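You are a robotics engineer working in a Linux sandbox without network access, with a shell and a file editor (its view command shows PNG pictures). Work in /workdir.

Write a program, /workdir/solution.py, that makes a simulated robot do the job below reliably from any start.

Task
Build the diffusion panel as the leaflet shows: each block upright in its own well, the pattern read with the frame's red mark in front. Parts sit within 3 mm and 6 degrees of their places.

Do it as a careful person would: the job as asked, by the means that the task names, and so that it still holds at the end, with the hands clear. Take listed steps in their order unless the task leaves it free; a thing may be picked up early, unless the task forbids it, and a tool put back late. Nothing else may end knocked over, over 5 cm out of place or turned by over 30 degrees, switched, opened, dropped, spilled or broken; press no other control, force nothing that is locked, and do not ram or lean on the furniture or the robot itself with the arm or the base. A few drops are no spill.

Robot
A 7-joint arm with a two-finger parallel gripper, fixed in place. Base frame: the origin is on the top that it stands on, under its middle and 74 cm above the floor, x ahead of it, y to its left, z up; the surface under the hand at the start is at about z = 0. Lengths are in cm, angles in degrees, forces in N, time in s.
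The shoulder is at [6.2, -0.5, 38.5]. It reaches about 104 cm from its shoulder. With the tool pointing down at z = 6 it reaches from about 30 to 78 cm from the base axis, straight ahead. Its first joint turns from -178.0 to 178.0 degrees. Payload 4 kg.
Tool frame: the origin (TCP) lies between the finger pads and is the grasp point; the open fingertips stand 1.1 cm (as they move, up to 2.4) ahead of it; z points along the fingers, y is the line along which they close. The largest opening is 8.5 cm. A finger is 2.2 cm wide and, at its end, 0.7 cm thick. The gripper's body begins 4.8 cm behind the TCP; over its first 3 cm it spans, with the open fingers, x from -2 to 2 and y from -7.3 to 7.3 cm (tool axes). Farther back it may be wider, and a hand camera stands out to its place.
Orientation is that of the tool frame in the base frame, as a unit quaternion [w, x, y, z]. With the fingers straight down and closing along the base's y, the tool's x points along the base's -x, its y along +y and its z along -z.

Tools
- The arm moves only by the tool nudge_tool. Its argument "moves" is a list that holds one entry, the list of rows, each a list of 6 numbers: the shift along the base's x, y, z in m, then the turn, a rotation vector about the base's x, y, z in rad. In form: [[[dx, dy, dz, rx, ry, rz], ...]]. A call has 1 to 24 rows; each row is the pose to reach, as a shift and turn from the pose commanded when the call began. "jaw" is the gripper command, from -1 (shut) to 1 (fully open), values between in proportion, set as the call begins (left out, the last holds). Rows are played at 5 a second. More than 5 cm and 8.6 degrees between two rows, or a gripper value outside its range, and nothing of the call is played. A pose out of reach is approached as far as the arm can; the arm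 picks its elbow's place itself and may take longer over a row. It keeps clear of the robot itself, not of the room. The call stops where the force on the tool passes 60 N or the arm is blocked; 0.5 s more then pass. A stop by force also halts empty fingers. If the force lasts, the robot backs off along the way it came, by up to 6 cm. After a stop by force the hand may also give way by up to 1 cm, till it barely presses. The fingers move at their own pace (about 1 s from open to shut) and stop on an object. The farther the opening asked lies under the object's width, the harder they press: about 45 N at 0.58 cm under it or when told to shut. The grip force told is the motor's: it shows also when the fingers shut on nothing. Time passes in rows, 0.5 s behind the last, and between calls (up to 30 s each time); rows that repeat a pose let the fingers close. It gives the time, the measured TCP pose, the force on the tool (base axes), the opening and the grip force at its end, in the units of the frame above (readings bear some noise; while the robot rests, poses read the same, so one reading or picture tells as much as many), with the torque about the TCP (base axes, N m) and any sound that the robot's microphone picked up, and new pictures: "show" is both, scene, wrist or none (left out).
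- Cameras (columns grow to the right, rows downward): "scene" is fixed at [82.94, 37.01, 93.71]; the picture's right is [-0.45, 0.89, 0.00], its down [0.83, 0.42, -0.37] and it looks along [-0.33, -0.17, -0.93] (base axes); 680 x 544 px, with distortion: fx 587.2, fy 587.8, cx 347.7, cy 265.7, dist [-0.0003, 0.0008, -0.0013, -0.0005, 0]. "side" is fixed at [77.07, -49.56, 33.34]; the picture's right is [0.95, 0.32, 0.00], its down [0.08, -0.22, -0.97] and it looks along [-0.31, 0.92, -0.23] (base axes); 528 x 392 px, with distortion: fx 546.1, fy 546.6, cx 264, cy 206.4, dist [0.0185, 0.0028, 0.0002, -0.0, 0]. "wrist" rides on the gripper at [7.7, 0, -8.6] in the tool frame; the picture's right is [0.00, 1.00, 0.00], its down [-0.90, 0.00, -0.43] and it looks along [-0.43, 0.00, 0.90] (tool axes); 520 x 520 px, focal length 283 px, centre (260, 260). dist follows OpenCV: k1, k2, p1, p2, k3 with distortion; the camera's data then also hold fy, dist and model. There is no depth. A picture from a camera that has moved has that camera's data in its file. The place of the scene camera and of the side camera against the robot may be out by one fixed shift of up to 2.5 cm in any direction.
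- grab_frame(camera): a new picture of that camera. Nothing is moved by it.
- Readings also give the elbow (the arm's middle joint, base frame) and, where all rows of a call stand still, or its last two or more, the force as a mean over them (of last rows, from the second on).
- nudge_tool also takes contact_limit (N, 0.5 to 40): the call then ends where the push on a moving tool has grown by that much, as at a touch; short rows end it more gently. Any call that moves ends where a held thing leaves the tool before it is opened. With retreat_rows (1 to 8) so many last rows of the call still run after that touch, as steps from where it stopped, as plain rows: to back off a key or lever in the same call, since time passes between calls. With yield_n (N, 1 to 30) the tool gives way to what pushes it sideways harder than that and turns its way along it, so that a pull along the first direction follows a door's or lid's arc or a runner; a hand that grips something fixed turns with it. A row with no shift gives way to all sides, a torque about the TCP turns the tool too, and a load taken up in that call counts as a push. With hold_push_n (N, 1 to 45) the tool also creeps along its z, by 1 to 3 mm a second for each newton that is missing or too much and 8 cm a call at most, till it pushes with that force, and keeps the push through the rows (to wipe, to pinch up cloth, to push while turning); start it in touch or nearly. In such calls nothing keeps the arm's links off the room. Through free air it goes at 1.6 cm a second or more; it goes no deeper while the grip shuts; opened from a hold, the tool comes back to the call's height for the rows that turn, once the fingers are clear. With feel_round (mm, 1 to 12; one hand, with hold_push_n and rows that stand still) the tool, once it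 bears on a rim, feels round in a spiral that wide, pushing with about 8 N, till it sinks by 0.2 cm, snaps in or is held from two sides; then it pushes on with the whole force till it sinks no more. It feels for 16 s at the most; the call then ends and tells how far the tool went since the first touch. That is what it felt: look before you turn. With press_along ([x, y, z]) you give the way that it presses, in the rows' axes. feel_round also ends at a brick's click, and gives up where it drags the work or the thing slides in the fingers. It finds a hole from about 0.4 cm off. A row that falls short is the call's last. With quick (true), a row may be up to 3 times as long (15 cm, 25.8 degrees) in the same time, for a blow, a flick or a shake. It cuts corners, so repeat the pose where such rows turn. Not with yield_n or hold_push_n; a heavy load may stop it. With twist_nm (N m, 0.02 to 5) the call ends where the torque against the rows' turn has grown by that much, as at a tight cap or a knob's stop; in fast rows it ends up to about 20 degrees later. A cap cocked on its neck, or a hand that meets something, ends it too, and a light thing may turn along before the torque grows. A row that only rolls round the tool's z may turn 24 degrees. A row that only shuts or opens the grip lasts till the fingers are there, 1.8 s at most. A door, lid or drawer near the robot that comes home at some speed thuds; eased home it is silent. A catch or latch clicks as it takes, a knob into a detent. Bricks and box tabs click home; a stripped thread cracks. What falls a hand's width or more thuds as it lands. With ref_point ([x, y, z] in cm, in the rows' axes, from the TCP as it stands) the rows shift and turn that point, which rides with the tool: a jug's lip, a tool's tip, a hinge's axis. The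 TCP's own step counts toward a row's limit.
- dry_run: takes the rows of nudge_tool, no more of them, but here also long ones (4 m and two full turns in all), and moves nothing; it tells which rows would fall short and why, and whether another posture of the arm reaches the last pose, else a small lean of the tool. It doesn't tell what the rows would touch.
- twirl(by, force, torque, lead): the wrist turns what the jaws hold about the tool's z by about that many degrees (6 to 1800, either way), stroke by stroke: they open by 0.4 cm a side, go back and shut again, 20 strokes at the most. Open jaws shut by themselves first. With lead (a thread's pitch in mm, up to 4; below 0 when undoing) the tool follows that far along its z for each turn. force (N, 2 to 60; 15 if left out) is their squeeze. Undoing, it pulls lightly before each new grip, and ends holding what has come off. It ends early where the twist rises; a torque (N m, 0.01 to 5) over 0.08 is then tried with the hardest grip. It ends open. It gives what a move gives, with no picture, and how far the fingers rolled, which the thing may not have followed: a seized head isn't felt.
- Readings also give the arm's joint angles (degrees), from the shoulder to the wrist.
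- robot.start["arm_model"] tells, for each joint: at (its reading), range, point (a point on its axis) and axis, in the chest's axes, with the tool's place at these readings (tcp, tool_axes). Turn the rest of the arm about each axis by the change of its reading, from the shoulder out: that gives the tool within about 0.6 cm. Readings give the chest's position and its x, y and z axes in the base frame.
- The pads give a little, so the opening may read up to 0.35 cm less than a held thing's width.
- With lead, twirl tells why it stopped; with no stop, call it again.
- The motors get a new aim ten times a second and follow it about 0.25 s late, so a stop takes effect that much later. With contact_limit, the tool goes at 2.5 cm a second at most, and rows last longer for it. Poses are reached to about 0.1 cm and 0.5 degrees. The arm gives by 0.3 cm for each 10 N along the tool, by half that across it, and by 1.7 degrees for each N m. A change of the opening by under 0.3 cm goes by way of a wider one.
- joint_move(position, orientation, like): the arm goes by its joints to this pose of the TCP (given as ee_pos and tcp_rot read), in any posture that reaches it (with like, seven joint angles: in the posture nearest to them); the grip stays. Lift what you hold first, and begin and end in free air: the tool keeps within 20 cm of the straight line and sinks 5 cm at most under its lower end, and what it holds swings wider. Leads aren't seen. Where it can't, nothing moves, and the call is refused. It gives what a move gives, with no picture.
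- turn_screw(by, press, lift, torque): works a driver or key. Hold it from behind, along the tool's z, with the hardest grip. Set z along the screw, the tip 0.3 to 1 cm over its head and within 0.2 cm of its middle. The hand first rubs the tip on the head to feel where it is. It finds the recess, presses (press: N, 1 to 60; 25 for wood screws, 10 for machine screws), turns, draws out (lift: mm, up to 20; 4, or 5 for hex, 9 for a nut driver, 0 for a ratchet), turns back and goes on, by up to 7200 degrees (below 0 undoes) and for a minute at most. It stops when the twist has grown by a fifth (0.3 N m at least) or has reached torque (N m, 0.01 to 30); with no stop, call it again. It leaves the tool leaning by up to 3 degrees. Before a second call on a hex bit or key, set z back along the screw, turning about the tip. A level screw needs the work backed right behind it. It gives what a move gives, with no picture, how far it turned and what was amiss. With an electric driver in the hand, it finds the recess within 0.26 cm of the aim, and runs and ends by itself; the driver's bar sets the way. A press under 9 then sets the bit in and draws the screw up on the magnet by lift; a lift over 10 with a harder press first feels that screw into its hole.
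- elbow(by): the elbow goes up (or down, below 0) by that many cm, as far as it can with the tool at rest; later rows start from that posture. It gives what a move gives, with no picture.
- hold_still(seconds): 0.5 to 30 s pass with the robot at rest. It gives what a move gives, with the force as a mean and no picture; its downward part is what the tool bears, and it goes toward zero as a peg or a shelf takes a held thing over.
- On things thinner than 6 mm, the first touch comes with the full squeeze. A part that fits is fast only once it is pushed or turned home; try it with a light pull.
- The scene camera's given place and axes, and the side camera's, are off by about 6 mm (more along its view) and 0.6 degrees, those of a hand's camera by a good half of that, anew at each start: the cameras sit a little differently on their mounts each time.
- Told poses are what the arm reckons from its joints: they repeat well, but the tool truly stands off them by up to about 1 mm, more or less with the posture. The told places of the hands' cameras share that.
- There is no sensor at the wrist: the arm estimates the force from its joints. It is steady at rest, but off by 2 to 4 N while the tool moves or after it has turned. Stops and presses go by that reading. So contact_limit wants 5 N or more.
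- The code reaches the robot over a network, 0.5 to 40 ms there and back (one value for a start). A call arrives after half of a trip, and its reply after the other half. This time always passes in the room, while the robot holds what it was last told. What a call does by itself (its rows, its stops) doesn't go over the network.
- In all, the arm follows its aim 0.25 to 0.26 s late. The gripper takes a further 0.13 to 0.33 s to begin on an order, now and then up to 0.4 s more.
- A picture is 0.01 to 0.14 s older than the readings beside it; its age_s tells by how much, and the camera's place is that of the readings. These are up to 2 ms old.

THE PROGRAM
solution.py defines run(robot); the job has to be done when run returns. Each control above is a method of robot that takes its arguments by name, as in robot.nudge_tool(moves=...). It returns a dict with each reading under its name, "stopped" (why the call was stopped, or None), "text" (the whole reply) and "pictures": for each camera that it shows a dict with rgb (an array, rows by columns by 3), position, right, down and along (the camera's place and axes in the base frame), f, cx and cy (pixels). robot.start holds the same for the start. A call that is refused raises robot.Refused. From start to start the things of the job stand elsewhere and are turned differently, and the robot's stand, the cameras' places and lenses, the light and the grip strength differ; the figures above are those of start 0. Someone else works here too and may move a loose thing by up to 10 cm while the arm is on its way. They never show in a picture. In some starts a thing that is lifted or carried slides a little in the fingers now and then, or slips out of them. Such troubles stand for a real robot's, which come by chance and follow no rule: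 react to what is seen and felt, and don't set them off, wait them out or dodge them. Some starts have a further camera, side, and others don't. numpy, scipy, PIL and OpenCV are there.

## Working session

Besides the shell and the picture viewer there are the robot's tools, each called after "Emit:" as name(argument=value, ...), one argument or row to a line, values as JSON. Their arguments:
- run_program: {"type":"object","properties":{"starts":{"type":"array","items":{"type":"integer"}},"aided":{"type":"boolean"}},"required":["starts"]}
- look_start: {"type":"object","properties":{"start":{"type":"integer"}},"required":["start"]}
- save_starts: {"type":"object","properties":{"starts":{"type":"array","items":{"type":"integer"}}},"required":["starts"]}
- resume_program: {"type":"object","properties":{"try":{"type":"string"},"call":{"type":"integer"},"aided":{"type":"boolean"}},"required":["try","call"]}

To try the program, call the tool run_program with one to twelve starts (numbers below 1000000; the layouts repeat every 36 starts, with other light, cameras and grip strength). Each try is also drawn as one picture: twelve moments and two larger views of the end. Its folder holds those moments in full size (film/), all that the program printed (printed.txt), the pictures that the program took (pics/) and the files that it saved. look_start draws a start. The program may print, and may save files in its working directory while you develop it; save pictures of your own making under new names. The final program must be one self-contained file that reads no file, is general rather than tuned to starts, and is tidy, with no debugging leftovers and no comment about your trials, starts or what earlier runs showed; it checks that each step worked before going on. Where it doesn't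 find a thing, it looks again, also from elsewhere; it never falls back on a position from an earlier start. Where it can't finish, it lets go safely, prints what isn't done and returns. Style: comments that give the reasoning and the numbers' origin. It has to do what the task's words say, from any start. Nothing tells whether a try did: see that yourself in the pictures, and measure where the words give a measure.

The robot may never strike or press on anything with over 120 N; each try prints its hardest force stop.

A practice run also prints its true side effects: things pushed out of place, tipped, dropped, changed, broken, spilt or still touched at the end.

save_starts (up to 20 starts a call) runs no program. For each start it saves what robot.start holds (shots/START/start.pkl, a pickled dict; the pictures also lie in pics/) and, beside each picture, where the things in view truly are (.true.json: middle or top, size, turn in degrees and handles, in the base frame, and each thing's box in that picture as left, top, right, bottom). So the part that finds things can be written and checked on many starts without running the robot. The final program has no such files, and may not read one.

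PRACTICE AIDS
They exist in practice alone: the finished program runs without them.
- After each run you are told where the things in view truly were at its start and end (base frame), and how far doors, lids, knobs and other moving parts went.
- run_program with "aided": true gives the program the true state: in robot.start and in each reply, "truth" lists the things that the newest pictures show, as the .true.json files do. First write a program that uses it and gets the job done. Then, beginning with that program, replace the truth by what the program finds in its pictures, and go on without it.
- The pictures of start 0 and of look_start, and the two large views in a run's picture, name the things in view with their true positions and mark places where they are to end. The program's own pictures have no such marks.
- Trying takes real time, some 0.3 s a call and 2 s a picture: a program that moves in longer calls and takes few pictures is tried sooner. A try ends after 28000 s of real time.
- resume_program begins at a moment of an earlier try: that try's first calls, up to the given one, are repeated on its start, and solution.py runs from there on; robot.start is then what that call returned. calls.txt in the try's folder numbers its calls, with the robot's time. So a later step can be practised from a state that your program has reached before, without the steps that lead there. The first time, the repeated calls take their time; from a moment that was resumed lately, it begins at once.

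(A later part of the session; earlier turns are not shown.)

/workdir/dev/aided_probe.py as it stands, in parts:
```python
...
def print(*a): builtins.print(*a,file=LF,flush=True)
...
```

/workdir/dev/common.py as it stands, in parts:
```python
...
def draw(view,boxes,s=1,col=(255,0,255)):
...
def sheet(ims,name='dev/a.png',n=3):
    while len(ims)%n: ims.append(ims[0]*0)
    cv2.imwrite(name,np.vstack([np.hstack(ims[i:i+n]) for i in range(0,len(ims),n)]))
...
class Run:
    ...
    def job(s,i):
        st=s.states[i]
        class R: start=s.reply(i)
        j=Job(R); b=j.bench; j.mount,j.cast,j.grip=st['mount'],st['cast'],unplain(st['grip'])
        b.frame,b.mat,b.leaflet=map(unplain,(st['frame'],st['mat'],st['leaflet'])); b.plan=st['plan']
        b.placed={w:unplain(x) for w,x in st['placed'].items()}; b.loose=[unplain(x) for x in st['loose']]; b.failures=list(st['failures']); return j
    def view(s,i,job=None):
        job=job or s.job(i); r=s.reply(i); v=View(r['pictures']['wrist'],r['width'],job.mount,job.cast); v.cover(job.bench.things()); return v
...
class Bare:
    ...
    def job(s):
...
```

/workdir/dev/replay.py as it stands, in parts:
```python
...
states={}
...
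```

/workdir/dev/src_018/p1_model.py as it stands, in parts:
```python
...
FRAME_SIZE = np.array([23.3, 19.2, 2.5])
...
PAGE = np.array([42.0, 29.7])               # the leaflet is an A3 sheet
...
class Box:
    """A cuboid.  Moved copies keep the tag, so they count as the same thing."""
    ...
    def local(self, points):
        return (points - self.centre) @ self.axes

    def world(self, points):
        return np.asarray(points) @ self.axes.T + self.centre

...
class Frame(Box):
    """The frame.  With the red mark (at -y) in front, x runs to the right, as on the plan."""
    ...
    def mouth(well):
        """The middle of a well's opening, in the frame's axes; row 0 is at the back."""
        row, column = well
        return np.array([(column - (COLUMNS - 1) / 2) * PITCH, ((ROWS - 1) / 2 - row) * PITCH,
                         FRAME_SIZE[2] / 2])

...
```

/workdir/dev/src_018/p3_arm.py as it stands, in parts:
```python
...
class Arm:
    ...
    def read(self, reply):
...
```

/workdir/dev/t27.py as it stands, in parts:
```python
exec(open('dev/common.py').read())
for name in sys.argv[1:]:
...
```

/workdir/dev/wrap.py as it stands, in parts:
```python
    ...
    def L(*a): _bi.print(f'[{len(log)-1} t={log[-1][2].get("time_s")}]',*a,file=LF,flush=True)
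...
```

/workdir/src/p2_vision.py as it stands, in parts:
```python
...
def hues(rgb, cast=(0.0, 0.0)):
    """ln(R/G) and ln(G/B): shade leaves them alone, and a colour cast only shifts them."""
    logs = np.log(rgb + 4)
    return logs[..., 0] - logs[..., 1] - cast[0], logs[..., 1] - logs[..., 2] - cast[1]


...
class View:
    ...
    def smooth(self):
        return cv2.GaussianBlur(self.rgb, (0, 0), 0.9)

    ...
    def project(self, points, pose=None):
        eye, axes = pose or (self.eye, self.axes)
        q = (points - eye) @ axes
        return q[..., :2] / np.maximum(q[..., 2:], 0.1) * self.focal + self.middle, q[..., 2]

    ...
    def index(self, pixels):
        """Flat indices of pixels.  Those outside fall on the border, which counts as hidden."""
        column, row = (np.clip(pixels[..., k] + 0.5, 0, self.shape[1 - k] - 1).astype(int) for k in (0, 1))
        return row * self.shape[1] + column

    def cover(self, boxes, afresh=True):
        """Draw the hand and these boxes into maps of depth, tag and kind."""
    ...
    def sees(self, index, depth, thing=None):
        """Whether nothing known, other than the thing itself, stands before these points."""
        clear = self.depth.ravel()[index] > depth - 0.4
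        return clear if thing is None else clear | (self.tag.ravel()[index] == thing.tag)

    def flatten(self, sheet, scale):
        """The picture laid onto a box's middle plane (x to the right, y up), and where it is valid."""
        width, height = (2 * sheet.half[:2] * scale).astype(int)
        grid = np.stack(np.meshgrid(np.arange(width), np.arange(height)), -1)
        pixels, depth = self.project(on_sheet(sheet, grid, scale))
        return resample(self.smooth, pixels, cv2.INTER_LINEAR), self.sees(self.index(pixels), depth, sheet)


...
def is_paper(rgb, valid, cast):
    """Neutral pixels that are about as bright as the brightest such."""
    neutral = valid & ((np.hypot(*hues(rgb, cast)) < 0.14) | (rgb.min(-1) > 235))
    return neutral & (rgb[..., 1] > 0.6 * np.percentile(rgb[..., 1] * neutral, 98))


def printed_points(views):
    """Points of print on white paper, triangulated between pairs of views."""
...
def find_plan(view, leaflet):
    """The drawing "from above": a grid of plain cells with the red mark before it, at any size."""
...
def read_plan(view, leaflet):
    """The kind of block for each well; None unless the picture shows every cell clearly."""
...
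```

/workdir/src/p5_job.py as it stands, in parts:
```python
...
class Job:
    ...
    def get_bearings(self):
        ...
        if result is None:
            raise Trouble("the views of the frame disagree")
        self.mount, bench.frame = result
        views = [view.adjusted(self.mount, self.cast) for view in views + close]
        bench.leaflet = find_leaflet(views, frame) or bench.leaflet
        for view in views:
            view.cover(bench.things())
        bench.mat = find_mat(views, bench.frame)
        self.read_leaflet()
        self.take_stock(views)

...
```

```bash
cd /workdir; python3 dev/replay.py runs/023_start2025 28; cat > dev/t28.py <<'E'
exec(open('dev/common.py').read())
r=Run('023_start2025'); ids=[i for i in r.states if r.states[i]['by']=='read_leaflet']; j=r.job(ids[0]); L=j.bench.leaflet
print(j.cast,L.centre,L.axes[:,2]); ims=[]
for i in ids:
    v=r.view(i,j); d=find_plan(v,L); print(i,d and (L.local(d.centre),d.half[0]),bool(read_plan(v,L)))
    ims.append(draw(v,[L]+([d] if d else [])))
    if d and i==ids[0]:
        spread = np.stack(np.meshgrid(np.linspace(-1, 1, 5), np.linspace(-1, 1, 5), 0), -1).reshape(-1, 3)
        spots = np.array([Frame.mouth(well) * [1, 1, 0] + spread for well in Frame.wells])
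        px,dep=v.project(d.world(spots*d.half/(FRAME_SIZE/2))); ix=v.index(px); c=np.median(v.smooth.reshape(-1,3)[ix],1); print(np.c_[c,np.transpose(hues(c,v.cast))][:10],v.sees(ix,dep,L).all())
sheet(ims[:3])
E
python3 dev/t28.py
```

```text
Starting over, as the leaflet's plan can't be read.
runs/023_start2025 26 28
(np.float32(-0.0028495789), np.float32(-0.02162981)) [24.91  7.27 12.97] [0.87 0.01 0.5 ]
13 None False
14 None False
15 None False
16 None False
17 None False
18 None False
19 None False
20 None False
21 None False
22 None False
23 None False
24 None False
25 None False
26 None False
```

View /workdir/dev/a.png

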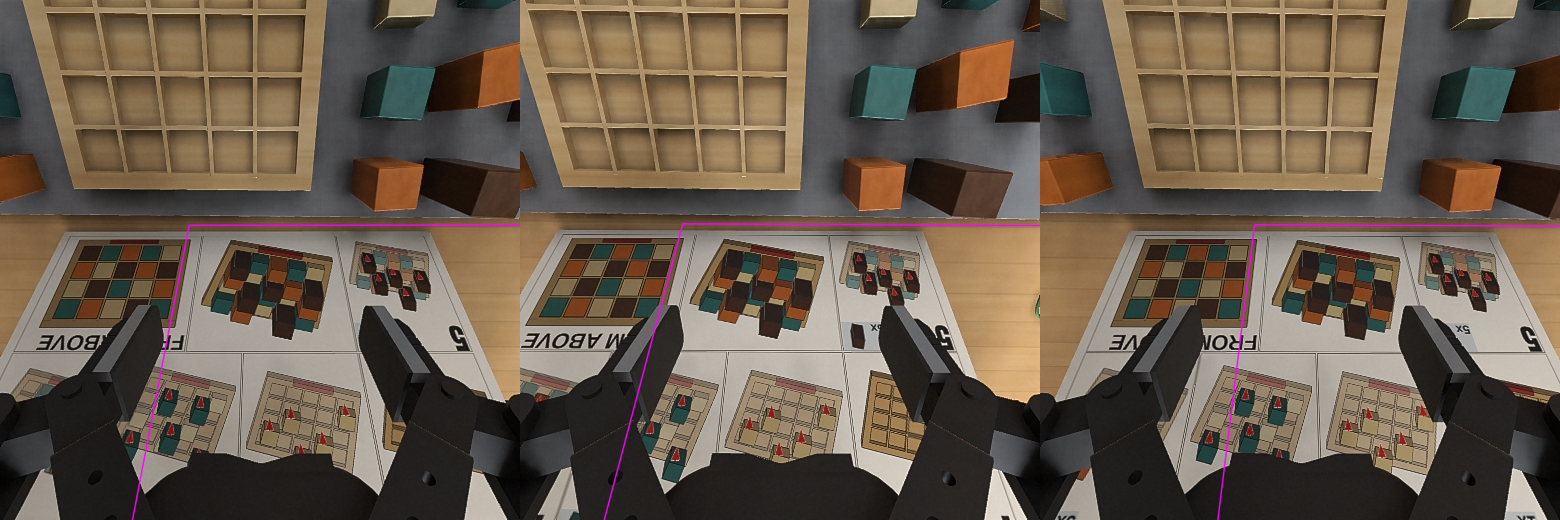

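```bash
cd /workdir; cat > dev/t29.py <<'E'
exec(open('dev/common.py').read())
r=Run('023_start2025'); j=r.job(13); L=j.bench.leaflet
vs=[r.view(i,j) for i in r.states if r.states[i]['by']=='view_of' and i<13]
for v in vs: v.cover([])
P=printed_points(vs); q=L.local(P); q=q[(abs(q[:,2])<.35)&(P[:,2]>1.5)]; print(len(q),np.percentile(q[:,0],[0,1,3,50,97,99,100]))
strip=Box(L.centre,L.axes,(50,PAGE[1]/2,0)); ims=[]
for v in vs:
    rgb,valid=v.flatten(strip,4); ims+=[(rgb[...,::-1]*valid[...,None]).astype('u1'),np.dstack([(is_paper(rgb,valid,v.cast)*200+valid*50).astype('u1')]*3)]
sheet(ims,n=4)
E
python3 dev/t29.py
```

```text
593 [-5.54 -5.11 -3.63 16.4  31.74 31.93 34.26]
```

View /workdir/dev/a.png

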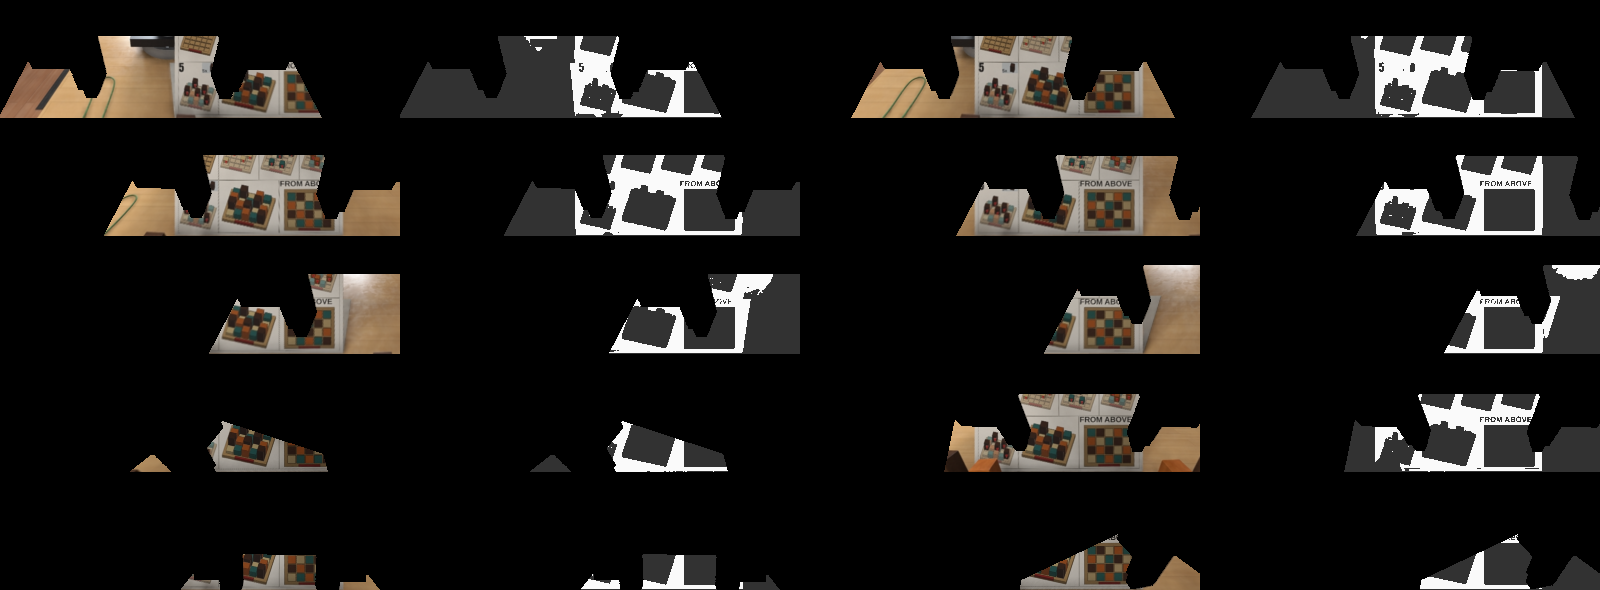

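```bash
cd /workdir && grep -n "def find_leaflet" -A 110 src/p2_vision.py | cut -c1-140
```

```text
447:def find_leaflet(views, frame):
448-    """The leaflet: a leaning plane full of print."""
449-    points = printed_points(views)
450-    points = points[(points[:, 2] > TABLE_Z + 1.5) & (np.linalg.norm(points - frame.centre, axis=1) < 55)]
451-    if len(points) < 20:
452-        return None
453-    rng, best = np.random.default_rng(0), points[:0]
454-    for p, q, r in points[rng.integers(len(points), size=(1500, 3))]:
455-        normal = unit(np.cross(q - p, r - p))
456-        on_plane = np.abs((points - p) @ normal) < 0.35
457-        if 0.05 < abs(normal[2]) < 0.9 and on_plane.sum() > len(best):
458-            best = points[on_plane]
459-    if len(best) < 20:
460-        return None
461-    middle = best.mean(0)
462-    normal = np.linalg.svd(best - middle, full_matrices=False)[2][2]
463-    normal *= np.sign(normal[2])
464-    right = unit(np.cross(UP, normal))
465-    axes = np.stack([right, np.cross(normal, right), normal], 1)
466-    foot = middle - axes[:, 1] * (middle[2] - TABLE_Z) / axes[2, 1]
467-    # Along its foot line, the page is where a sheet of its size covers the most paper.
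468-    strip, scale, votes = Box(foot + axes[:, 1] * PAGE[1] / 2, axes, (50, PAGE[1] / 2, 0)), 4, 0
469-    for view in views:
470-        rgb, valid = view.flatten(strip, scale)
471-        votes = votes + 2 * is_paper(rgb, valid, view.cast) - valid
472-    column = ndimage.uniform_filter1d(votes.sum(0).astype(float), int(PAGE[0] * scale)).argmax()
473-    return Leaflet(on_sheet(strip, (column, len(votes) / 2), scale), axes)
474-
475-
476-def find_plan(view, leaflet):
477-    """The drawing "from above": a grid of plain cells with the red mark before it, at any size."""
478-    scale = 10
479-    rgb, valid = view.flatten(leaflet, scale)
480-    contrast = cv2.morphologyEx(np.log(rgb + 20), cv2.MORPH_GRADIENT, np.ones((3, 3), np.uint8)).max(-1)
481-    features = np.stack([ramp(contrast, 0.03, 0.12), ramp(np.subtract(*hues(rgb, view.cast)), 0.2, 0.5)], -1)
482-    features = (features * valid[..., None]).astype(np.float32)
483-    best, best_score = None, 0.6
484-    for size in np.geomspace(0.3, 0.8, 50):
485-        x, y = np.meshgrid(*(np.arange(-n, n + 1) / (size * scale)
486-                             for n in (FRAME_SIZE[:2] / 2 * size * scale).astype(int)))
487-        u, v = x / PITCH + COLUMNS / 2, y / PITCH + ROWS / 2
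488-        inside = (abs(x) < (COLUMNS / 2 + 0.1) * PITCH) & (abs(y) < (ROWS / 2 + 0.1) * PITCH)
489-        from_line = np.minimum(abs(u - np.rint(u)), abs(v - np.rint(v)))
490-        lines, cells, mark = (mask / mask.sum() for mask in (
491-            inside & (from_line < 0.1), inside & (from_line > 0.25),
492-            (abs(x) < MARK_LENGTH / 2) & (abs(y - MARK_OFFSET) < 0.4)))
493-        pattern = np.stack([lines - cells, 0.3 * mark], -1).astype(np.float32)
494-        for quarter in range(4):
495-            turned = np.ascontiguousarray(np.rot90(pattern, quarter))
496-            _, score, _, corner = cv2.minMaxLoc(cv2.matchTemplate(features, turned, cv2.TM_CCORR))
497-            if score > best_score:
498-                middle = on_sheet(leaflet, np.add(corner, np.array(turned.shape[1::-1]) // 2), scale)
499-                best = Box(middle, leaflet.axes @ turn(UP * quarter * 90 * DEG), FRAME_SIZE / 2 * size)
500-                best_score = score
501-    return best
502-
503-
504-def read_plan(view, leaflet):
505-    """The kind of block for each well; None unless the picture shows every cell clearly."""
506-    drawing = find_plan(view, leaflet)
507-    if drawing is None:
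508-        return None
509-    spread = np.stack(np.meshgrid(np.linspace(-1, 1, 5), np.linspace(-1, 1, 5), 0), -1).reshape(-1, 3)
510-    spots = np.array([Frame.mouth(well) * [1, 1, 0] + spread for well in Frame.wells])
511-    pixels, depth = view.project(drawing.world(spots * drawing.half / (FRAME_SIZE / 2)))
512-    index = view.index(pixels)
513-    cells = np.median(view.smooth.reshape(-1, 3)[index], 1)
514-    # The print's colours, as hues and as log brightness against the lightest cell.
515-    inks = np.array([(0.08, 0.3, 0.0), (-0.7, 0.05, -0.45), (0.55, 0.75, -0.45), (0.28, 0.2, -1.15)])
516-    looks = np.c_[np.transpose(hues(cells, view.cast)), np.log((cells[:, 1] + 4) / (cells[:, 1].max() + 4))]
517-    gaps = np.linalg.norm((looks[:, None] - inks) * [1, 1, 0.6], axis=2)
518-    nearest, second = np.sort(gaps).T[:2]
519-    if view.sees(index, depth, leaflet).all() and np.all(nearest < 0.7 * second):
520-        return dict(zip(Frame.wells, gaps.argmin(1).tolist()))
521-    return None
522-
523-
524-def leeway(block, solids, slack=0.45):
525-    """How far a block stands off the nearest solid; infinite if it is deeper in one than a fit can err."""
526-    gap = clearance(Box(block.centre, block.axes, block.half - slack).skin(0.35), solids)
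527-    return gap - slack if gap > 0 else np.inf
528-
529-
530-def locate(block, views, solids):
531-    """Fit a block to several views, in a pose that it can rest in.  Gives its credit and the block.
532-
533-    A free fit can err by some degrees, so one that lies flat on something is preferred unless it is
534-    clearly worse.  The short blocks are nearly cubes, so each axis is tried as their length.
535-    """
536-    def ways_up(b):
537-        return [b.at(b.centre, np.roll(b.axes, k, 1)) for k in range(3 if LENGTHS[b.kind] < 1.5 * SIDE else 1)]
538-
539-    def merit(b):
540-        return credit(b, views, 0.8) or 0
541-
542-    free = max((fit(b, views, ANYHOW, (5, 4, 3, 2)) for b in ways_up(block)), key=merit)
543-    # Blocks give way in their wells when one falls between them, so a clear fit may reach deeper into them.
544-    gap = leeway(free, solids, slack=0.9) if merit(free) > CERTAIN else leeway(free, solids)
545-    best, best_merit = free, merit(free) - 0.12 if gap < 1.0 else 0
546-    floors = {TABLE_Z} | {round(box.top(), 2) for box in solids if box.distance(block.centre) < 6}
547-    for start, floor in itertools.product([block] + ways_up(free), floors):
548-        flat = start.flat_on(floor)
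549-        if abs(flat.top() - start.top()) < 1.2 and angle_between(flat.axes, start.axes) < 20 * DEG:
550-            flat = fit(flat, views, STANDING)
551-            value = merit(flat) + 0.03 * flat.stands_on(floor)
552-            if value > best_merit and leeway(flat, solids) < 0.15:
553-                best, best_merit = flat, value
554-    return (credit(best, views) or 0) * (best_merit > 0), best
555-
556-
557-def guesses(kind, seed, floor, views, standing, rng):
```

```bash
cd /workdir && cat dev/t28.py; echo -----; cat dev/t29.py; echo -----; cat dev/common.py; echo ----; cat dev/ed.py; cat dev/build.sh
```

```text
exec(open('dev/common.py').read())
r=Run('023_start2025'); ids=[i for i in r.states if r.states[i]['by']=='read_leaflet']; j=r.job(ids[0]); L=j.bench.leaflet
print(j.cast,L.centre,L.axes[:,2]); ims=[]
for i in ids:
    v=r.view(i,j); d=find_plan(v,L); print(i,d and (L.local(d.centre),d.half[0]),bool(read_plan(v,L)))
    ims.append(draw(v,[L]+([d] if d else [])))
    if d and i==ids[0]:
        spread = np.stack(np.meshgrid(np.linspace(-1, 1, 5), np.linspace(-1, 1, 5), 0), -1).reshape(-1, 3)
        spots = np.array([Frame.mouth(well) * [1, 1, 0] + spread for well in Frame.wells])
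        px,dep=v.project(d.world(spots*d.half/(FRAME_SIZE/2))); ix=v.index(px); c=np.median(v.smooth.reshape(-1,3)[ix],1); print(np.c_[c,np.transpose(hues(c,v.cast))][:10],v.sees(ix,dep,L).all())
sheet(ims[:3])
-----
exec(open('dev/common.py').read())
r=Run('023_start2025'); j=r.job(13); L=j.bench.leaflet
vs=[r.view(i,j) for i in r.states if r.states[i]['by']=='view_of' and i<13]
for v in vs: v.cover([])
P=printed_points(vs); q=L.local(P); q=q[(abs(q[:,2])<.35)&(P[:,2]>1.5)]; print(len(q),np.percentile(q[:,0],[0,1,3,50,97,99,100]))
strip=Box(L.centre,L.axes,(50,PAGE[1]/2,0)); ims=[]
for v in vs:
    rgb,valid=v.flatten(strip,4); ims+=[(rgb[...,::-1]*valid[...,None]).astype('u1'),np.dstack([(is_paper(rgb,valid,v.cast)*200+valid*50).astype('u1')]*3)]
sheet(ims,n=4)
-----
import sys,pickle,glob,json,time,cv2,numpy as np
np.set_printoptions(suppress=True,linewidth=200,precision=2)
exec(''.join(open(f).read() for f in sorted(glob.glob('/workdir/src/p*.py'))))
def draw(view,boxes,s=1,col=(255,0,255)):
    im=cv2.resize(view.rgb[:,:,::-1].astype('u1'),None,fx=s,fy=s,interpolation=cv2.INTER_CUBIC)
    for b in boxes:
        for al,a,c in zip(EDGE_ALONG,EDGE_FACE_A,EDGE_FACE_B):
            u,d=view.project(b.world(np.array([a+c+al,a+c-al])*b.half))
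            e=b.local(view.eye)
            if d.min()>1 and (e@a>b.half@abs(a) or e@c>b.half@abs(c)):
                u=((u+.5)*s-.5)*16
                cv2.line(im,tuple(u[0].astype(int).tolist()),tuple(u[1].astype(int).tolist()),col,1,cv2.LINE_AA,4)
    return im
def sheet(ims,name='dev/a.png',n=3):
    while len(ims)%n: ims.append(ims[0]*0)
    cv2.imwrite(name,np.vstack([np.hstack(ims[i:i+n]) for i in range(0,len(ims),n)]))
def unplain(p):
    if not p: return None
    n,k,c,a,h,t=p
    b=Block(k,c,a) if n=='Block' else Frame(c,a) if n=='Frame' else Leaflet(c,a) if abs(h[2]-.2)<1e-6 else Box(c,a,h)
    b.tag=t+100000; return b
def picmap(d,log):
    out={}
    for k in ('wrist','scene','side'):
        fs=sorted(glob.glob(f'{d}/pics/*_{k}.png'),key=lambda f:int(f.split('/')[-1].split('_')[0]))
        out.update({(i,k):f for i,f in zip([i for i,l in enumerate(log) if k in l[2]['pictures']],fs)})
    return out
class Run:
    def __init__(s,name):
        s.dir=glob.glob(f'/workdir/runs/{name}')[0]; s.log=pickle.load(open(s.dir+'/log.pkl','rb')); s.pm=picmap(s.dir,s.log); s.states=pickle.load(open(s.dir+'/states.pkl','rb'))
    def reply(s,i):
        r=dict(s.log[i][2]); r['pictures']={k:dict(p,rgb=cv2.imread(s.pm[i,k])[:,:,::-1]) for k,p in r['pictures'].items()}; return r
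    def job(s,i):
        st=s.states[i]
        class R: start=s.reply(i)
        j=Job(R); b=j.bench; j.mount,j.cast,j.grip=st['mount'],st['cast'],unplain(st['grip'])
        b.frame,b.mat,b.leaflet=map(unplain,(st['frame'],st['mat'],st['leaflet'])); b.plan=st['plan']
        b.placed={w:unplain(x) for w,x in st['placed'].items()}; b.loose=[unplain(x) for x in st['loose']]; b.failures=list(st['failures']); return j
    def view(s,i,job=None):
        job=job or s.job(i); r=s.reply(i); v=View(r['pictures']['wrist'],r['width'],job.mount,job.cast); v.cover(job.bench.things()); return v
    def truth(s,i):
        while 'truth' not in s.log[i][2] or not s.log[i][2]['pictures']: i-=1
        return s.log[i][2]['truth']
class Bare:
    """a run without log: only its pictures"""
    def __init__(s,name):
        s.dir=glob.glob(f'/workdir/runs/{name}')[0]; s.ids=sorted(int(f.split('/')[-1].split('_')[0]) for f in glob.glob(s.dir+'/pics/*_wrist.json'))
    def pic(s,n,k='wrist'): return dict(json.load(open(f'{s.dir}/pics/{n:03d}_{k}.json')),rgb=cv2.imread(f'{s.dir}/pics/{n:03d}_{k}.png')[:,:,::-1])
    def job(s):
        j=Job.__new__(Job); j.mount,j.cast,j.grip,j.doubts,j.attempt=np.zeros(6),(0,0),None,Counter(),None
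        class A:
            opening=8.5; k=0; pose=tool_pose(s.pic(s.ids[0]))
            def picture(a,c='wrist'): return s.pic(s.ids[a.k],c)
        j.arm=A()
        def travel(*a,**k): j.arm.k+=1
        j.travel=travel; j.get_bearings(); return j
----
def sub(f,a,b,new):
    s=open('/workdir/src/'+f).read(); i=s.index(a); j=s.index(b,i) if b else len(s)
    open('/workdir/src/'+f,'w').write(s[:i]+new+s[j:])
def rep(f,a,b):
    s=open('/workdir/src/'+f).read(); assert s.count(a)==1,(a,s.count(a))
    open('/workdir/src/'+f,'w').write(s.replace(a,b))
M,V,A,P,J='p1_model.py','p2_vision.py','p3_arm.py','p4_plan.py','p5_job.py'
cd /workdir; python3 - "$1" <<'P'
import glob,sys
parts=[open(f).read().strip('\n') for f in sorted(glob.glob('src/p*.py'))]
s='\n\n\n'.join(parts)+'\n'
if sys.argv[1]=='dev': s+=open('dev/wrap.py').read()
if sys.argv[1]=='stress': s+=open('dev/wrap.py').read().replace('STRESS=0','STRESS=0.2')
open('solution.py','w').write(s)
P
python3 -c "import solution"; rm -rf __pycache__
```

```bash
cd /workdir && cat src/p5_job.py
```

```text
# -------------------------------------------------------------------------------------- the job

HIGH = 33.0                 # a height of the TCP at which the hand clears even an upright A3 sheet
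BERTH = 2.0                 # what the hand and its load keep from everything as they travel
TOUCH = 7.0                 # N; the arm's sense of force is off by up to 4 N as it moves
OVER_RIM = 0.35             # how far over its well a block is lined up
FEEL = 0.4                  # how wide to feel for a well; the neighbours stand 0.5 off
FOOT_SHADE = 0.03           # the shade under a block's rounded foot makes it look so much farther off
MOST_MOVES = 100            # twenty blocks, and four more moves for each if it falls


class Job:
    def __init__(self, robot):
        self.arm, self.bench = Arm(robot), Bench()
        self.mount, self.cast = np.zeros(6), (0.0, 0.0)
        self.grip = None        # the held block, in the tool frame
        self.attempt = None     # the tool's pose that the present step is after
        self.doubts = Counter()     # by a block's tag: how often it has seemed gone since it was last held

    # Moving about

    def held(self):
        return self.grip and self.grip.carried(*self.arm.pose)

    def body(self, opening=None):
        """Points over the hand and its load, with the fingers as they are and as they will be."""
        parts = [hand_skin(round(min(w, FULLY_OPEN), 1)) for w in (self.arm.opening, opening) if w is not None]
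        return np.vstack(parts + ([self.grip.skin(0.9)] if self.grip else []))

    def is_free(self, body, pose, berth=BERTH):
        """An empty hand also stays above the tallest block, wherever someone may have put it."""
        if self.bench.leaflet is None:
            return pose[0][2] > HIGH - 3
        points = posed(body, pose)
        if self.grip:       # a load can slide down to the pads' tips, and must keep half the berth even then
            points -= UP * max(tip_reach(width_in(self.grip)) - self.grip.bottom() - berth / 2, 0)
        lowest = self.bench.frame.mat_z + (FRAME_SIZE[2] if self.grip else max(LENGTHS)) + berth / 2
        return points[:, 2].min() > lowest and clearance(points, self.bench.obstacles(), berth) >= berth

    def clear_above(self, pose, opening=None, berth=BERTH):
        body = self.body(opening)
        for height in np.arange(0, 40, 0.5):
            if self.is_free(body, reachable(raised(pose, height)), berth):
                break
        return reachable(raised(pose, height))

    def travel(self, goal, opening=None, show="wrist"):
        """Up, across at the least height that is safe, and down to the first free pose over the goal."""
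        arm, body = self.arm, self.body(opening)
        goal = self.clear_above(goal, opening)
        step = 2.5 if self.grip else 3.5
        start = self.clear_above(arm.aim, opening)
        for z in np.arange(min(start[0][2], goal[0][2]), 50, 1.5):
            up, over = (reachable(raised(pose, max(z - pose[0][2], 0))) for pose in (start, goal))
            across = [reachable(pose) for pose in arm.line(up, over, step)]
            if all(self.is_free(body, pose, 0.9 * BERTH) for pose in across):
                break
        # The arm rounds corners unless it rests in them; the fingers move only once they are clear.
        rise = arm.line(arm.aim, start, 2.0) + arm.line(start, up, step)
        arrived = np.linalg.norm(up[0] - arm.aim[0]) < 0.3 or arm.follow(rise)
        self.check_load()
        if not self.grip:
            arm.raise_elbow()
        arrived = arrived and arm.follow(across + arm.line(over, goal, step), opening, show)
        self.check_load()
        return arrived

    def travel_to(self, pose, opening=None):
        arrived = self.travel(pose, opening)
        if self.arm.is_flipped() and not (arrived and self.grip):
            self.travel(self.arm.straight_wrist(), show="none")
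            self.arm.turn_forearm_back()
            arrived = self.travel(pose, opening)
        if not arrived:
            raise Trouble(f"the hand didn't get there ({self.arm.stopped or 'out of reach'})", pose[0])

    def check_load(self):
        if self.grip and self.arm.opening < width_in(self.grip) - 0.5:
            block, width = self.held(), width_in(self.grip)
            self.grip = self.attempt = None
            self.arm.set_opening(width)
            raise Trouble(f"the {KINDS[block.kind]} block has left the fingers", block.centre)

    def lower(self, pose):
        """Feel the way to a pose among the blocks."""
        arrived = self.arm.go(pose, 0.5, contact_limit=TOUCH + 1, show="wrist")
        self.check_load()
        if not arrived:
            raise Trouble("the way down wasn't free", pose[0])

    # Looking

    def view(self):
        view = View(self.arm.picture(), self.arm.opening, self.mount, self.cast)
        view.cover(self.bench.things())
        return view

    def view_of(self, target, distance, heading=0.0, pitch=0.0):
        """Look at a place.  It is put 8 degrees off the tool's axis, clear of the fingers in the picture."""
        axes = pointing_down(heading, pitch)
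        eye = np.array([*target[:2], TABLE_Z + 3]) - distance * axes @ turn([0, -8 * DEG, 0])[:, 2]
        self.travel((eye - axes @ CAMERA_AT, axes), None if self.grip else FULLY_OPEN)
        view = self.view()
        if self.grip:
            view.hand.append(Box(self.held().centre, self.held().axes, self.grip.half + 0.3))
        return view

    def views_along(self, area, offset=0.0):
        """Views from a row of places along an area, about 14 cm apart, `offset` from its middle line."""
        span = max(area.half[0] - 7, 14)
        places = [area.world([s, offset, 0]) for s in np.linspace(-span, span, int(span / 7) + 2)]
        places.sort(key=lambda p: (p - area.centre) @ (area.centre - self.arm.pose[0]))
        return [self.view_of(place - [3, 0, 0], 37) for place in places]

    def views_round(self, place):
        """Views of a place from both sides, from before and behind it, and from above."""
        return [self.view_of(place + [0, side, 0], 27, pitch=pitch * DEG)
                for side, pitch in ((-10, 0), (0, -20), (10, 0), (0, 25), (0, 5))]

    def spot_frame(self):
        """A rough place of the frame and its mat, from the scene camera or else from a sweep of the hand's."""
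        for azimuth in np.array([0, 40, 80, -40, -80, 0]) * DEG:
            for view in (View(self.arm.picture("scene")), self.view()):
                frame = find_frame(view)
                if frame:
                    view.cast = colour_cast(view, frame)
                    return frame, find_mat([view], frame)
            self.travel((45 * level(azimuth) + UP * HIGH, pointing_down(azimuth, 15 * DEG)), show="both")
        raise Trouble("the frame is nowhere to be seen")

    def get_bearings(self):
        """Find the frame, the mat and the leaflet, and calibrate the hand camera."""
        bench = self.bench = Bench()
        rough, mat = self.spot_frame()
        views = self.views_along(mat)
        views.sort(key=lambda view: np.linalg.norm(view.eye - rough.centre))
        bench.frame = frame = next(filter(None, map(find_frame, views)), None)
        if frame is None:
            raise Trouble("the hand camera doesn't show the frame")
        self.cast = colour_cast(views[0], frame)
        views = [view.adjusted(self.mount, self.cast) for view in views]
        bench.leaflet = find_leaflet(views, frame)
        if bench.leaflet is None:
            views += [self.view_of(frame.centre, 42, heading * DEG) for heading in (-60, 0, 60)]
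            bench.leaflet = find_leaflet(views, frame)
        if bench.leaflet is None:
            raise Trouble("the leaflet is nowhere to be seen")
        close = [self.view_of(frame.centre, 26, heading * DEG, pitch * DEG)
                 for heading, pitch in ((90, 0), (0, -22), (0, 25), (-80, 0))]
        result = calibrate(views + close, frame)
        if result is None:
            raise Trouble("the views of the frame disagree")
        self.mount, bench.frame = result
        views = [view.adjusted(self.mount, self.cast) for view in views + close]
        bench.leaflet = find_leaflet(views, frame) or bench.leaflet
        for view in views:
            view.cover(bench.things())
        bench.mat = find_mat(views, bench.frame)
        self.read_leaflet()
        self.take_stock(views)

    def read_leaflet(self):
        """Look down on the page from over its foot, where no block hides it, until two readings agree."""
        leaflet, readings = self.bench.leaflet, []
        facing = bearing(leaflet.axes[:, 2])
        for height, along in itertools.product((23, 30), (13, 10, 16, 3, -3, -10, -15)):
            foot = leaflet.world([along, -leaflet.half[1], 0])
            self.travel((foot + 3 * level(facing) + height * UP, pointing_down(facing)))
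            reading = read_plan(self.view(), leaflet)
            if reading and reading in readings:
                self.bench.plan = reading
                return
            readings.append(reading)
        raise Trouble("the leaflet's plan can't be read")

    def missing(self):
        """How many blocks of each kind the plan needs beyond those that are known."""
        known = [box.kind for box in self.bench.things() + [self.grip] if box]
        return [list(self.bench.plan.values()).count(kind) - known.count(kind) for kind in range(len(KINDS))]

    def cover(self, views):
        for view in views:
            view.cover(self.bench.things())

    def search(self, views, least_credit=SURE):
        """Search the views for missing blocks; each that is found explains why parts of others are hidden."""
        bench = self.bench
        for standing in (True, False):
            found = True
            while found and max(self.missing()) > 0:
                self.cover(views)
                found = find_blocks(views, self.missing(), bench.mat, bench.solids(), standing, least_credit)
                for block in found:
                    bench.add(block)

    def take_stock(self, views):
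        """Bring what is known in line with these views."""
        bench = self.bench
        self.cover(views)
        if support(bench.frame, views)[1] > 150:
            bench.frame = follow_frame(views, bench.frame, list(bench.placed.values()), bench.loose)
            self.cover(views)
        for block in list(bench.loose):
            if is_in_view(block, views) and (block in bench.strays() or credit(block, views) < CERTAIN):
                bench.remove(block)
                belief, block = locate(block, views, bench.solids())
                if belief > 0.72:
                    bench.add(block)
        self.search(views)
        for block in bench.seated():
            if is_in_view(block, views) and credit(block, views) < SURE:
                self.check_seated(block, views)

    def check_seated(self, block, views):
        """A knock may have tilted a block in its well, or thrown it out.

        Deep between tall ones a block is hard to see, so unless it clearly shows in another pose, it is there.
        """
        bench, belief, found = self.bench, credit(block, views), find_perched(block, views)
        bench.remove(block)
        if not found and belief < BELIEVED:
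            self.cover(views)
            wanted = [kind == block.kind for kind in range(len(KINDS))]
            found = next(iter(find_blocks(views, wanted, bench.mat, bench.solids(), False, CERTAIN)), None)
        bench.add(found or block)
        self.cover(views)

    def look_over(self, place):
        """Look round a place; if a block is then missing, over the whole mat, and then along its edges.

        Only when it is nowhere to be seen clearly is a doubtful sighting taken for it.
        """
        mat = self.bench.mat
        rounds = [self.views_round(place)]
        self.take_stock(rounds[0])
        for margin, offset in ((0, 0), (8, -mat.half[1]), (8, mat.half[1])):
            if max(self.missing()) > 0:
                rounds.append(self.views_along(Box(mat.centre, mat.axes, mat.half + margin), offset))
                self.take_stock(rounds[-1])
        for views in rounds:
            self.search(views, BELIEVED)

    def watch(self, view):
        """Notice a loose block that has gone from its place, as it may now stand in the hand's way."""
        for block in self.bench.loose:
            if not self.doubts[block.tag] and is_gone(block, view):
                self.doubts[block.tag] += 1
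                raise Trouble(f"one of the {KINDS[block.kind]} blocks has gone from its place", block.centre)

    def confirm(self, block):
        """See that a block is still where it is thought to be, and measure it more closely."""
        view = self.view()
        play = STANDING if block.stands_on(self.bench.frame.mat_z) else 0.05 * ANYHOW
        fitted = fit(block, [view], play, (6, 3, 2))
        view.cover(self.bench.things(but=block) + [fitted])
        belief, (share, count) = credit(fitted, [view], 1.5), support(fitted, [view], 1.5)
        # A face in deep shade loses its colour; a whole outline is proof enough then.
        if belief is not None and belief < BELIEVED and not (share > 0.85 and count > 35):
            # Several views that have twice found the block unmoved outweigh this single one.
            self.doubts[block.tag] += 1
            if self.doubts[block.tag] <= 2:
                raise Trouble(f"the {KINDS[block.kind]} block isn't where it was", block.centre)
            fitted = block
        self.bench.add(fitted)
        self.watch(view)
        return fitted

    def measure_load(self):
        """Measure the held block and the frame in one picture, so that the camera's errors cancel."""
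        bench, view = self.bench, self.view()
        self.check_load()
        block = find_held(view, self.held())
        if block:
            self.grip = block.relative_to(*self.arm.pose)
        if np.all(np.abs(bench.frame.local(self.held().centre)[:2]) < bench.frame.half[:2]):
            view.cover([self.held()], afresh=False)
            frame = fit(bench.frame, [view], np.array([0.1, 0.1, 0, 0, 0, 0.004]))
            share, count = support(frame, [view])
            if share > 0.5:
                bench.frame = frame
            elif count > 40:
                raise Trouble("the frame isn't where it was", frame.centre)

    # Handling blocks

    def pick(self, move):
        """Come down in stages with a look before each, as the block may be moved at any time."""
        block, pose, grip = move.block, move.pose, move.block.relative_to(*move.pose)
        self.attempt = pose
        self.travel_to(pose, move.opening)
        over_top = block.top() + 0.7 - min(pad.carried(*pose).bottom() for pad in hand_boxes(move.opening)[:2])
        for height in (over_top, 0, 0, 0):
            block = self.confirm(block)
            pose = holding(block, grip)
            if np.linalg.norm(pose[0] - self.arm.pose[0]) < 0.15:
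                break
            if not height or self.arm.pose[0][2] > pose[0][2] + height + 1:
                self.lower(raised(pose, height))
        else:
            raise Trouble(f"the fingers don't line up with the {KINDS[block.kind]} block", block.centre)
        # The pads centre the block and square it up; the rest stays as it was seen.
        grip = grip.at(block.relative_to(*self.arm.pose).centre * [1, 0, 1] + [FOOT_SHADE, 0, 0], grip.axes)
        self.arm.set_opening(0)
        if abs(self.arm.opening - width_in(grip)) > 0.4:
            self.arm.set_opening(move.opening)
            self.bench.remove(block)
            raise Trouble(f"the fingers didn't close on the {KINDS[block.kind]} block", block.centre)
        self.bench.remove(block)
        self.grip, self.attempt, self.doubts[block.tag] = grip, None, 0
        if not block.stands_on(self.bench.frame.mat_z):
            self.draw_out()

    def draw_out(self):
        """A fallen block may lie against others: lift it the way that has the most room."""
        (position, axes), body, solids = self.arm.aim, self.body(), self.bench.solids()

        def room(way):
            gaps = [clearance(posed(body, (position + h * way, axes)), solids, 0.3) for h in (0.7, 1.5, 3, 4.5, 6, 8)]
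            return sum(gaps) - 0.3 * np.hypot(*way[:2])

        way = max([UP] + [UP + s * level(k * 45 * DEG) for s in (0.3, 0.7) for k in range(8)], key=room)
        poses = [reachable((position + h * way, axes)) for h in np.arange(0.5, 12)]
        self.arm.follow(poses[:1 + sum(not self.is_free(body, pose) for pose in poses)])
        self.check_load()

    def shove(self, move):
        """Slide a block along with the shut fingers, and back off from it before going up."""
        self.travel_to(move.start, 0)
        self.confirm(move.block)
        self.lower(move.start)
        self.bench.remove(move.block)
        self.arm.go(move.end, 0.5, contact_limit=TOUCH + 1)
        self.arm.go((self.arm.aim[0] + unit(move.start[0] - move.end[0]), move.end[1]), 0.5)

    def seated_pose(self, well):
        return holding(self.bench.frame.seat(well, self.held()), self.grip)

    def line_up(self, well):
        """Bring the held block upright and square to just over its well, and measure it there."""
        for _ in range(4):
            arrived = self.arm.go(raised(self.seated_pose(well), WELL_DEPTH + OVER_RIM), 0.5,
                                  contact_limit=TOUCH + 1, show="wrist")
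            self.measure_load()
            # A block that has slid down the pads meets the rim early; any other touch is a surprise.
            if not arrived and self.held().bottom() > self.bench.frame.top() + 0.5:
                raise Trouble("something is in the way over the well", self.held().centre)
            position, axes = raised(self.seated_pose(well), WELL_DEPTH + OVER_RIM)
            if np.linalg.norm(position - self.arm.aim[0]) < 0.25 and angle_between(axes, self.arm.aim[1]) < DEG:
                return

    def is_sunk(self):
        """Whether the foot is seen well below the rim; on it, the rounded edges let it sink 0.2."""
        self.measure_load()
        return self.bench.frame.top() - self.held().bottom() > 0.6 * WELL_DEPTH

    def insert(self, well):
        """Let the block down into its well; if it lands on the rim, feel for the opening."""
        arm = self.arm
        for _ in range(3):
            self.line_up(well)
            seated = self.seated_pose(well)
            over = raised(seated, WELL_DEPTH + OVER_RIM)
            way = arm.line(arm.aim, over, 0.5) + [over] + arm.line(over, seated, 0.2)
            arrived = arm.follow(way, contact_limit=TOUCH, show="wrist")
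            # If only the foot's rounded edge has caught the rim, a slightly firmer push guides it in.
            arrived = arrived or arm.go(seated, 0.2, contact_limit=2 * TOUCH, show="wrist")
            if self.is_sunk():
                return
            if not arrived:
                arm.feel_in(FEEL)
                if self.is_sunk():
                    return
            arm.go(raised(arm.aim, 0.6), 0.5)
        raise Trouble("the block won't go into its well", self.held().centre)

    def set_down(self, goal):
        """Let the held block down on the mat, the last bit slowly and a little past the touch."""
        self.lower(raised(holding(goal.turned_like(self.held()), self.grip), 1.0))
        self.measure_load()
        pose = holding(goal.turned_like(self.held()), self.grip)
        self.arm.go(raised(pose, 0.6), 0.5)
        self.arm.go(raised(pose, -0.15), 0.2, contact_limit=TOUCH)
        if self.held().bottom() > self.bench.frame.mat_z + 0.5:
            raise Trouble("the block doesn't get down to the mat", goal.centre)

    def deliver(self, goals):
        """Take the held block to the first of these goals that it can reach, let go, and check it."""
        bench, width = self.bench, width_in(self.grip)
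        release = bench.plan_release(self.grip, width, goals)
        if release is None:
            raise Trouble("there is nowhere to put the held block", self.held().centre)
        _, goal, self.attempt = release
        self.travel_to(self.attempt)
        self.measure_load()
        if goal.well:
            # The way down between the neighbours has 0.5 cm a side: first get right over the well.
            seated = self.seated_pose(goal.well)
            self.arm.go(raised(seated, self.arm.aim[0][2] - seated[0][2]), 1.0)
            bench.misses[goal.well] += 1
            self.insert(goal.well)
            bench.misses[goal.well] = 0
            block = bench.frame.seat(goal.well, self.held())
        else:
            self.set_down(goal.block)
            block = goal.block.at((*self.held().centre[:2], goal.block.centre[2]), goal.block.axes)
        self.grip = self.attempt = None
        self.arm.set_opening(width + RELEASE_GAP)
        bench.loose.append(block)
        self.arm.go(self.clear_above(self.arm.aim), 1.5, show="wrist")
        self.confirm(block)

    def any_goals(self):
        """Where a held block can go if it can't go where it was meant to."""
        yield from self.bench.standing_goals(self.held())
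        yield from self.bench.lying_goals(self.held())

    def build(self):
        bench, look_at, checked, goals = self.bench, None, False, []
        if max(self.missing()) > 0:
            look_at = bench.frame.centre
        for _ in range(MOST_MOVES):
            try:
                if look_at is not None:
                    place, look_at = look_at, None
                    self.look_over(place)
                if self.grip:
                    again, goals = bench.well_goals(self.held()) if goals and goals[0].well else [], []
                    self.deliver(itertools.chain(again, self.any_goals()))
                    continue
                move = next(filter(None, bench.possible_moves()), None)
                if move is None:
                    if checked:
                        return
                    look_at, checked = bench.frame.centre, True
                    continue
                checked = False
                if isinstance(move, Shove):
                    self.shove(move)
                    look_at = self.arm.pose[0]
                    continue
                goals = [move.goal]
                self.pick(move)
                self.deliver(itertools.chain(goals, self.any_goals()))
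                if not move.block.stands_on(bench.frame.mat_z) or bench.strays():   # its neighbours may have shifted
                    look_at = move.block.centre
            except Trouble as trouble:
                print(f"Looking again, as {trouble}.")
                if self.attempt:
                    bench.failures.append(self.attempt)
                look_at = self.arm.pose[0] if trouble.near is None else trouble.near
                self.attempt = None

    def work(self):
        for _ in range(3):
            try:
                self.get_bearings()
                self.build()
                return
            except Trouble as trouble:
                print(f"Starting over, as {trouble}.")

    def finish(self):
        """Put down what is still held, gently, and take the hand clear."""
        if self.grip:
            self.arm.go(raised(self.arm.pose, TABLE_Z - self.held().bottom()), 0.4, contact_limit=TOUCH)
            self.arm.set_opening(self.arm.opening + RELEASE_GAP)
            self.grip = None
        self.arm.go(reachable(raised(self.arm.pose, max(HIGH - self.arm.pose[0][2], 0))), 2.5)


def run(robot):
    job = Job(robot)
    for part in (job.work, job.finish):
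        try:
            part()
        except Exception as error:      # whatever it is, the hand has to let go and the outcome be told
            print(f"Giving up, after {error!r}.")
    empty = [well for well in Frame.wells if well not in job.bench.placed]
    if empty:
        print(f"Not done: no block in the wells {empty} (row from the back, column from the left).")
    else:
        print("The panel is built.")
```

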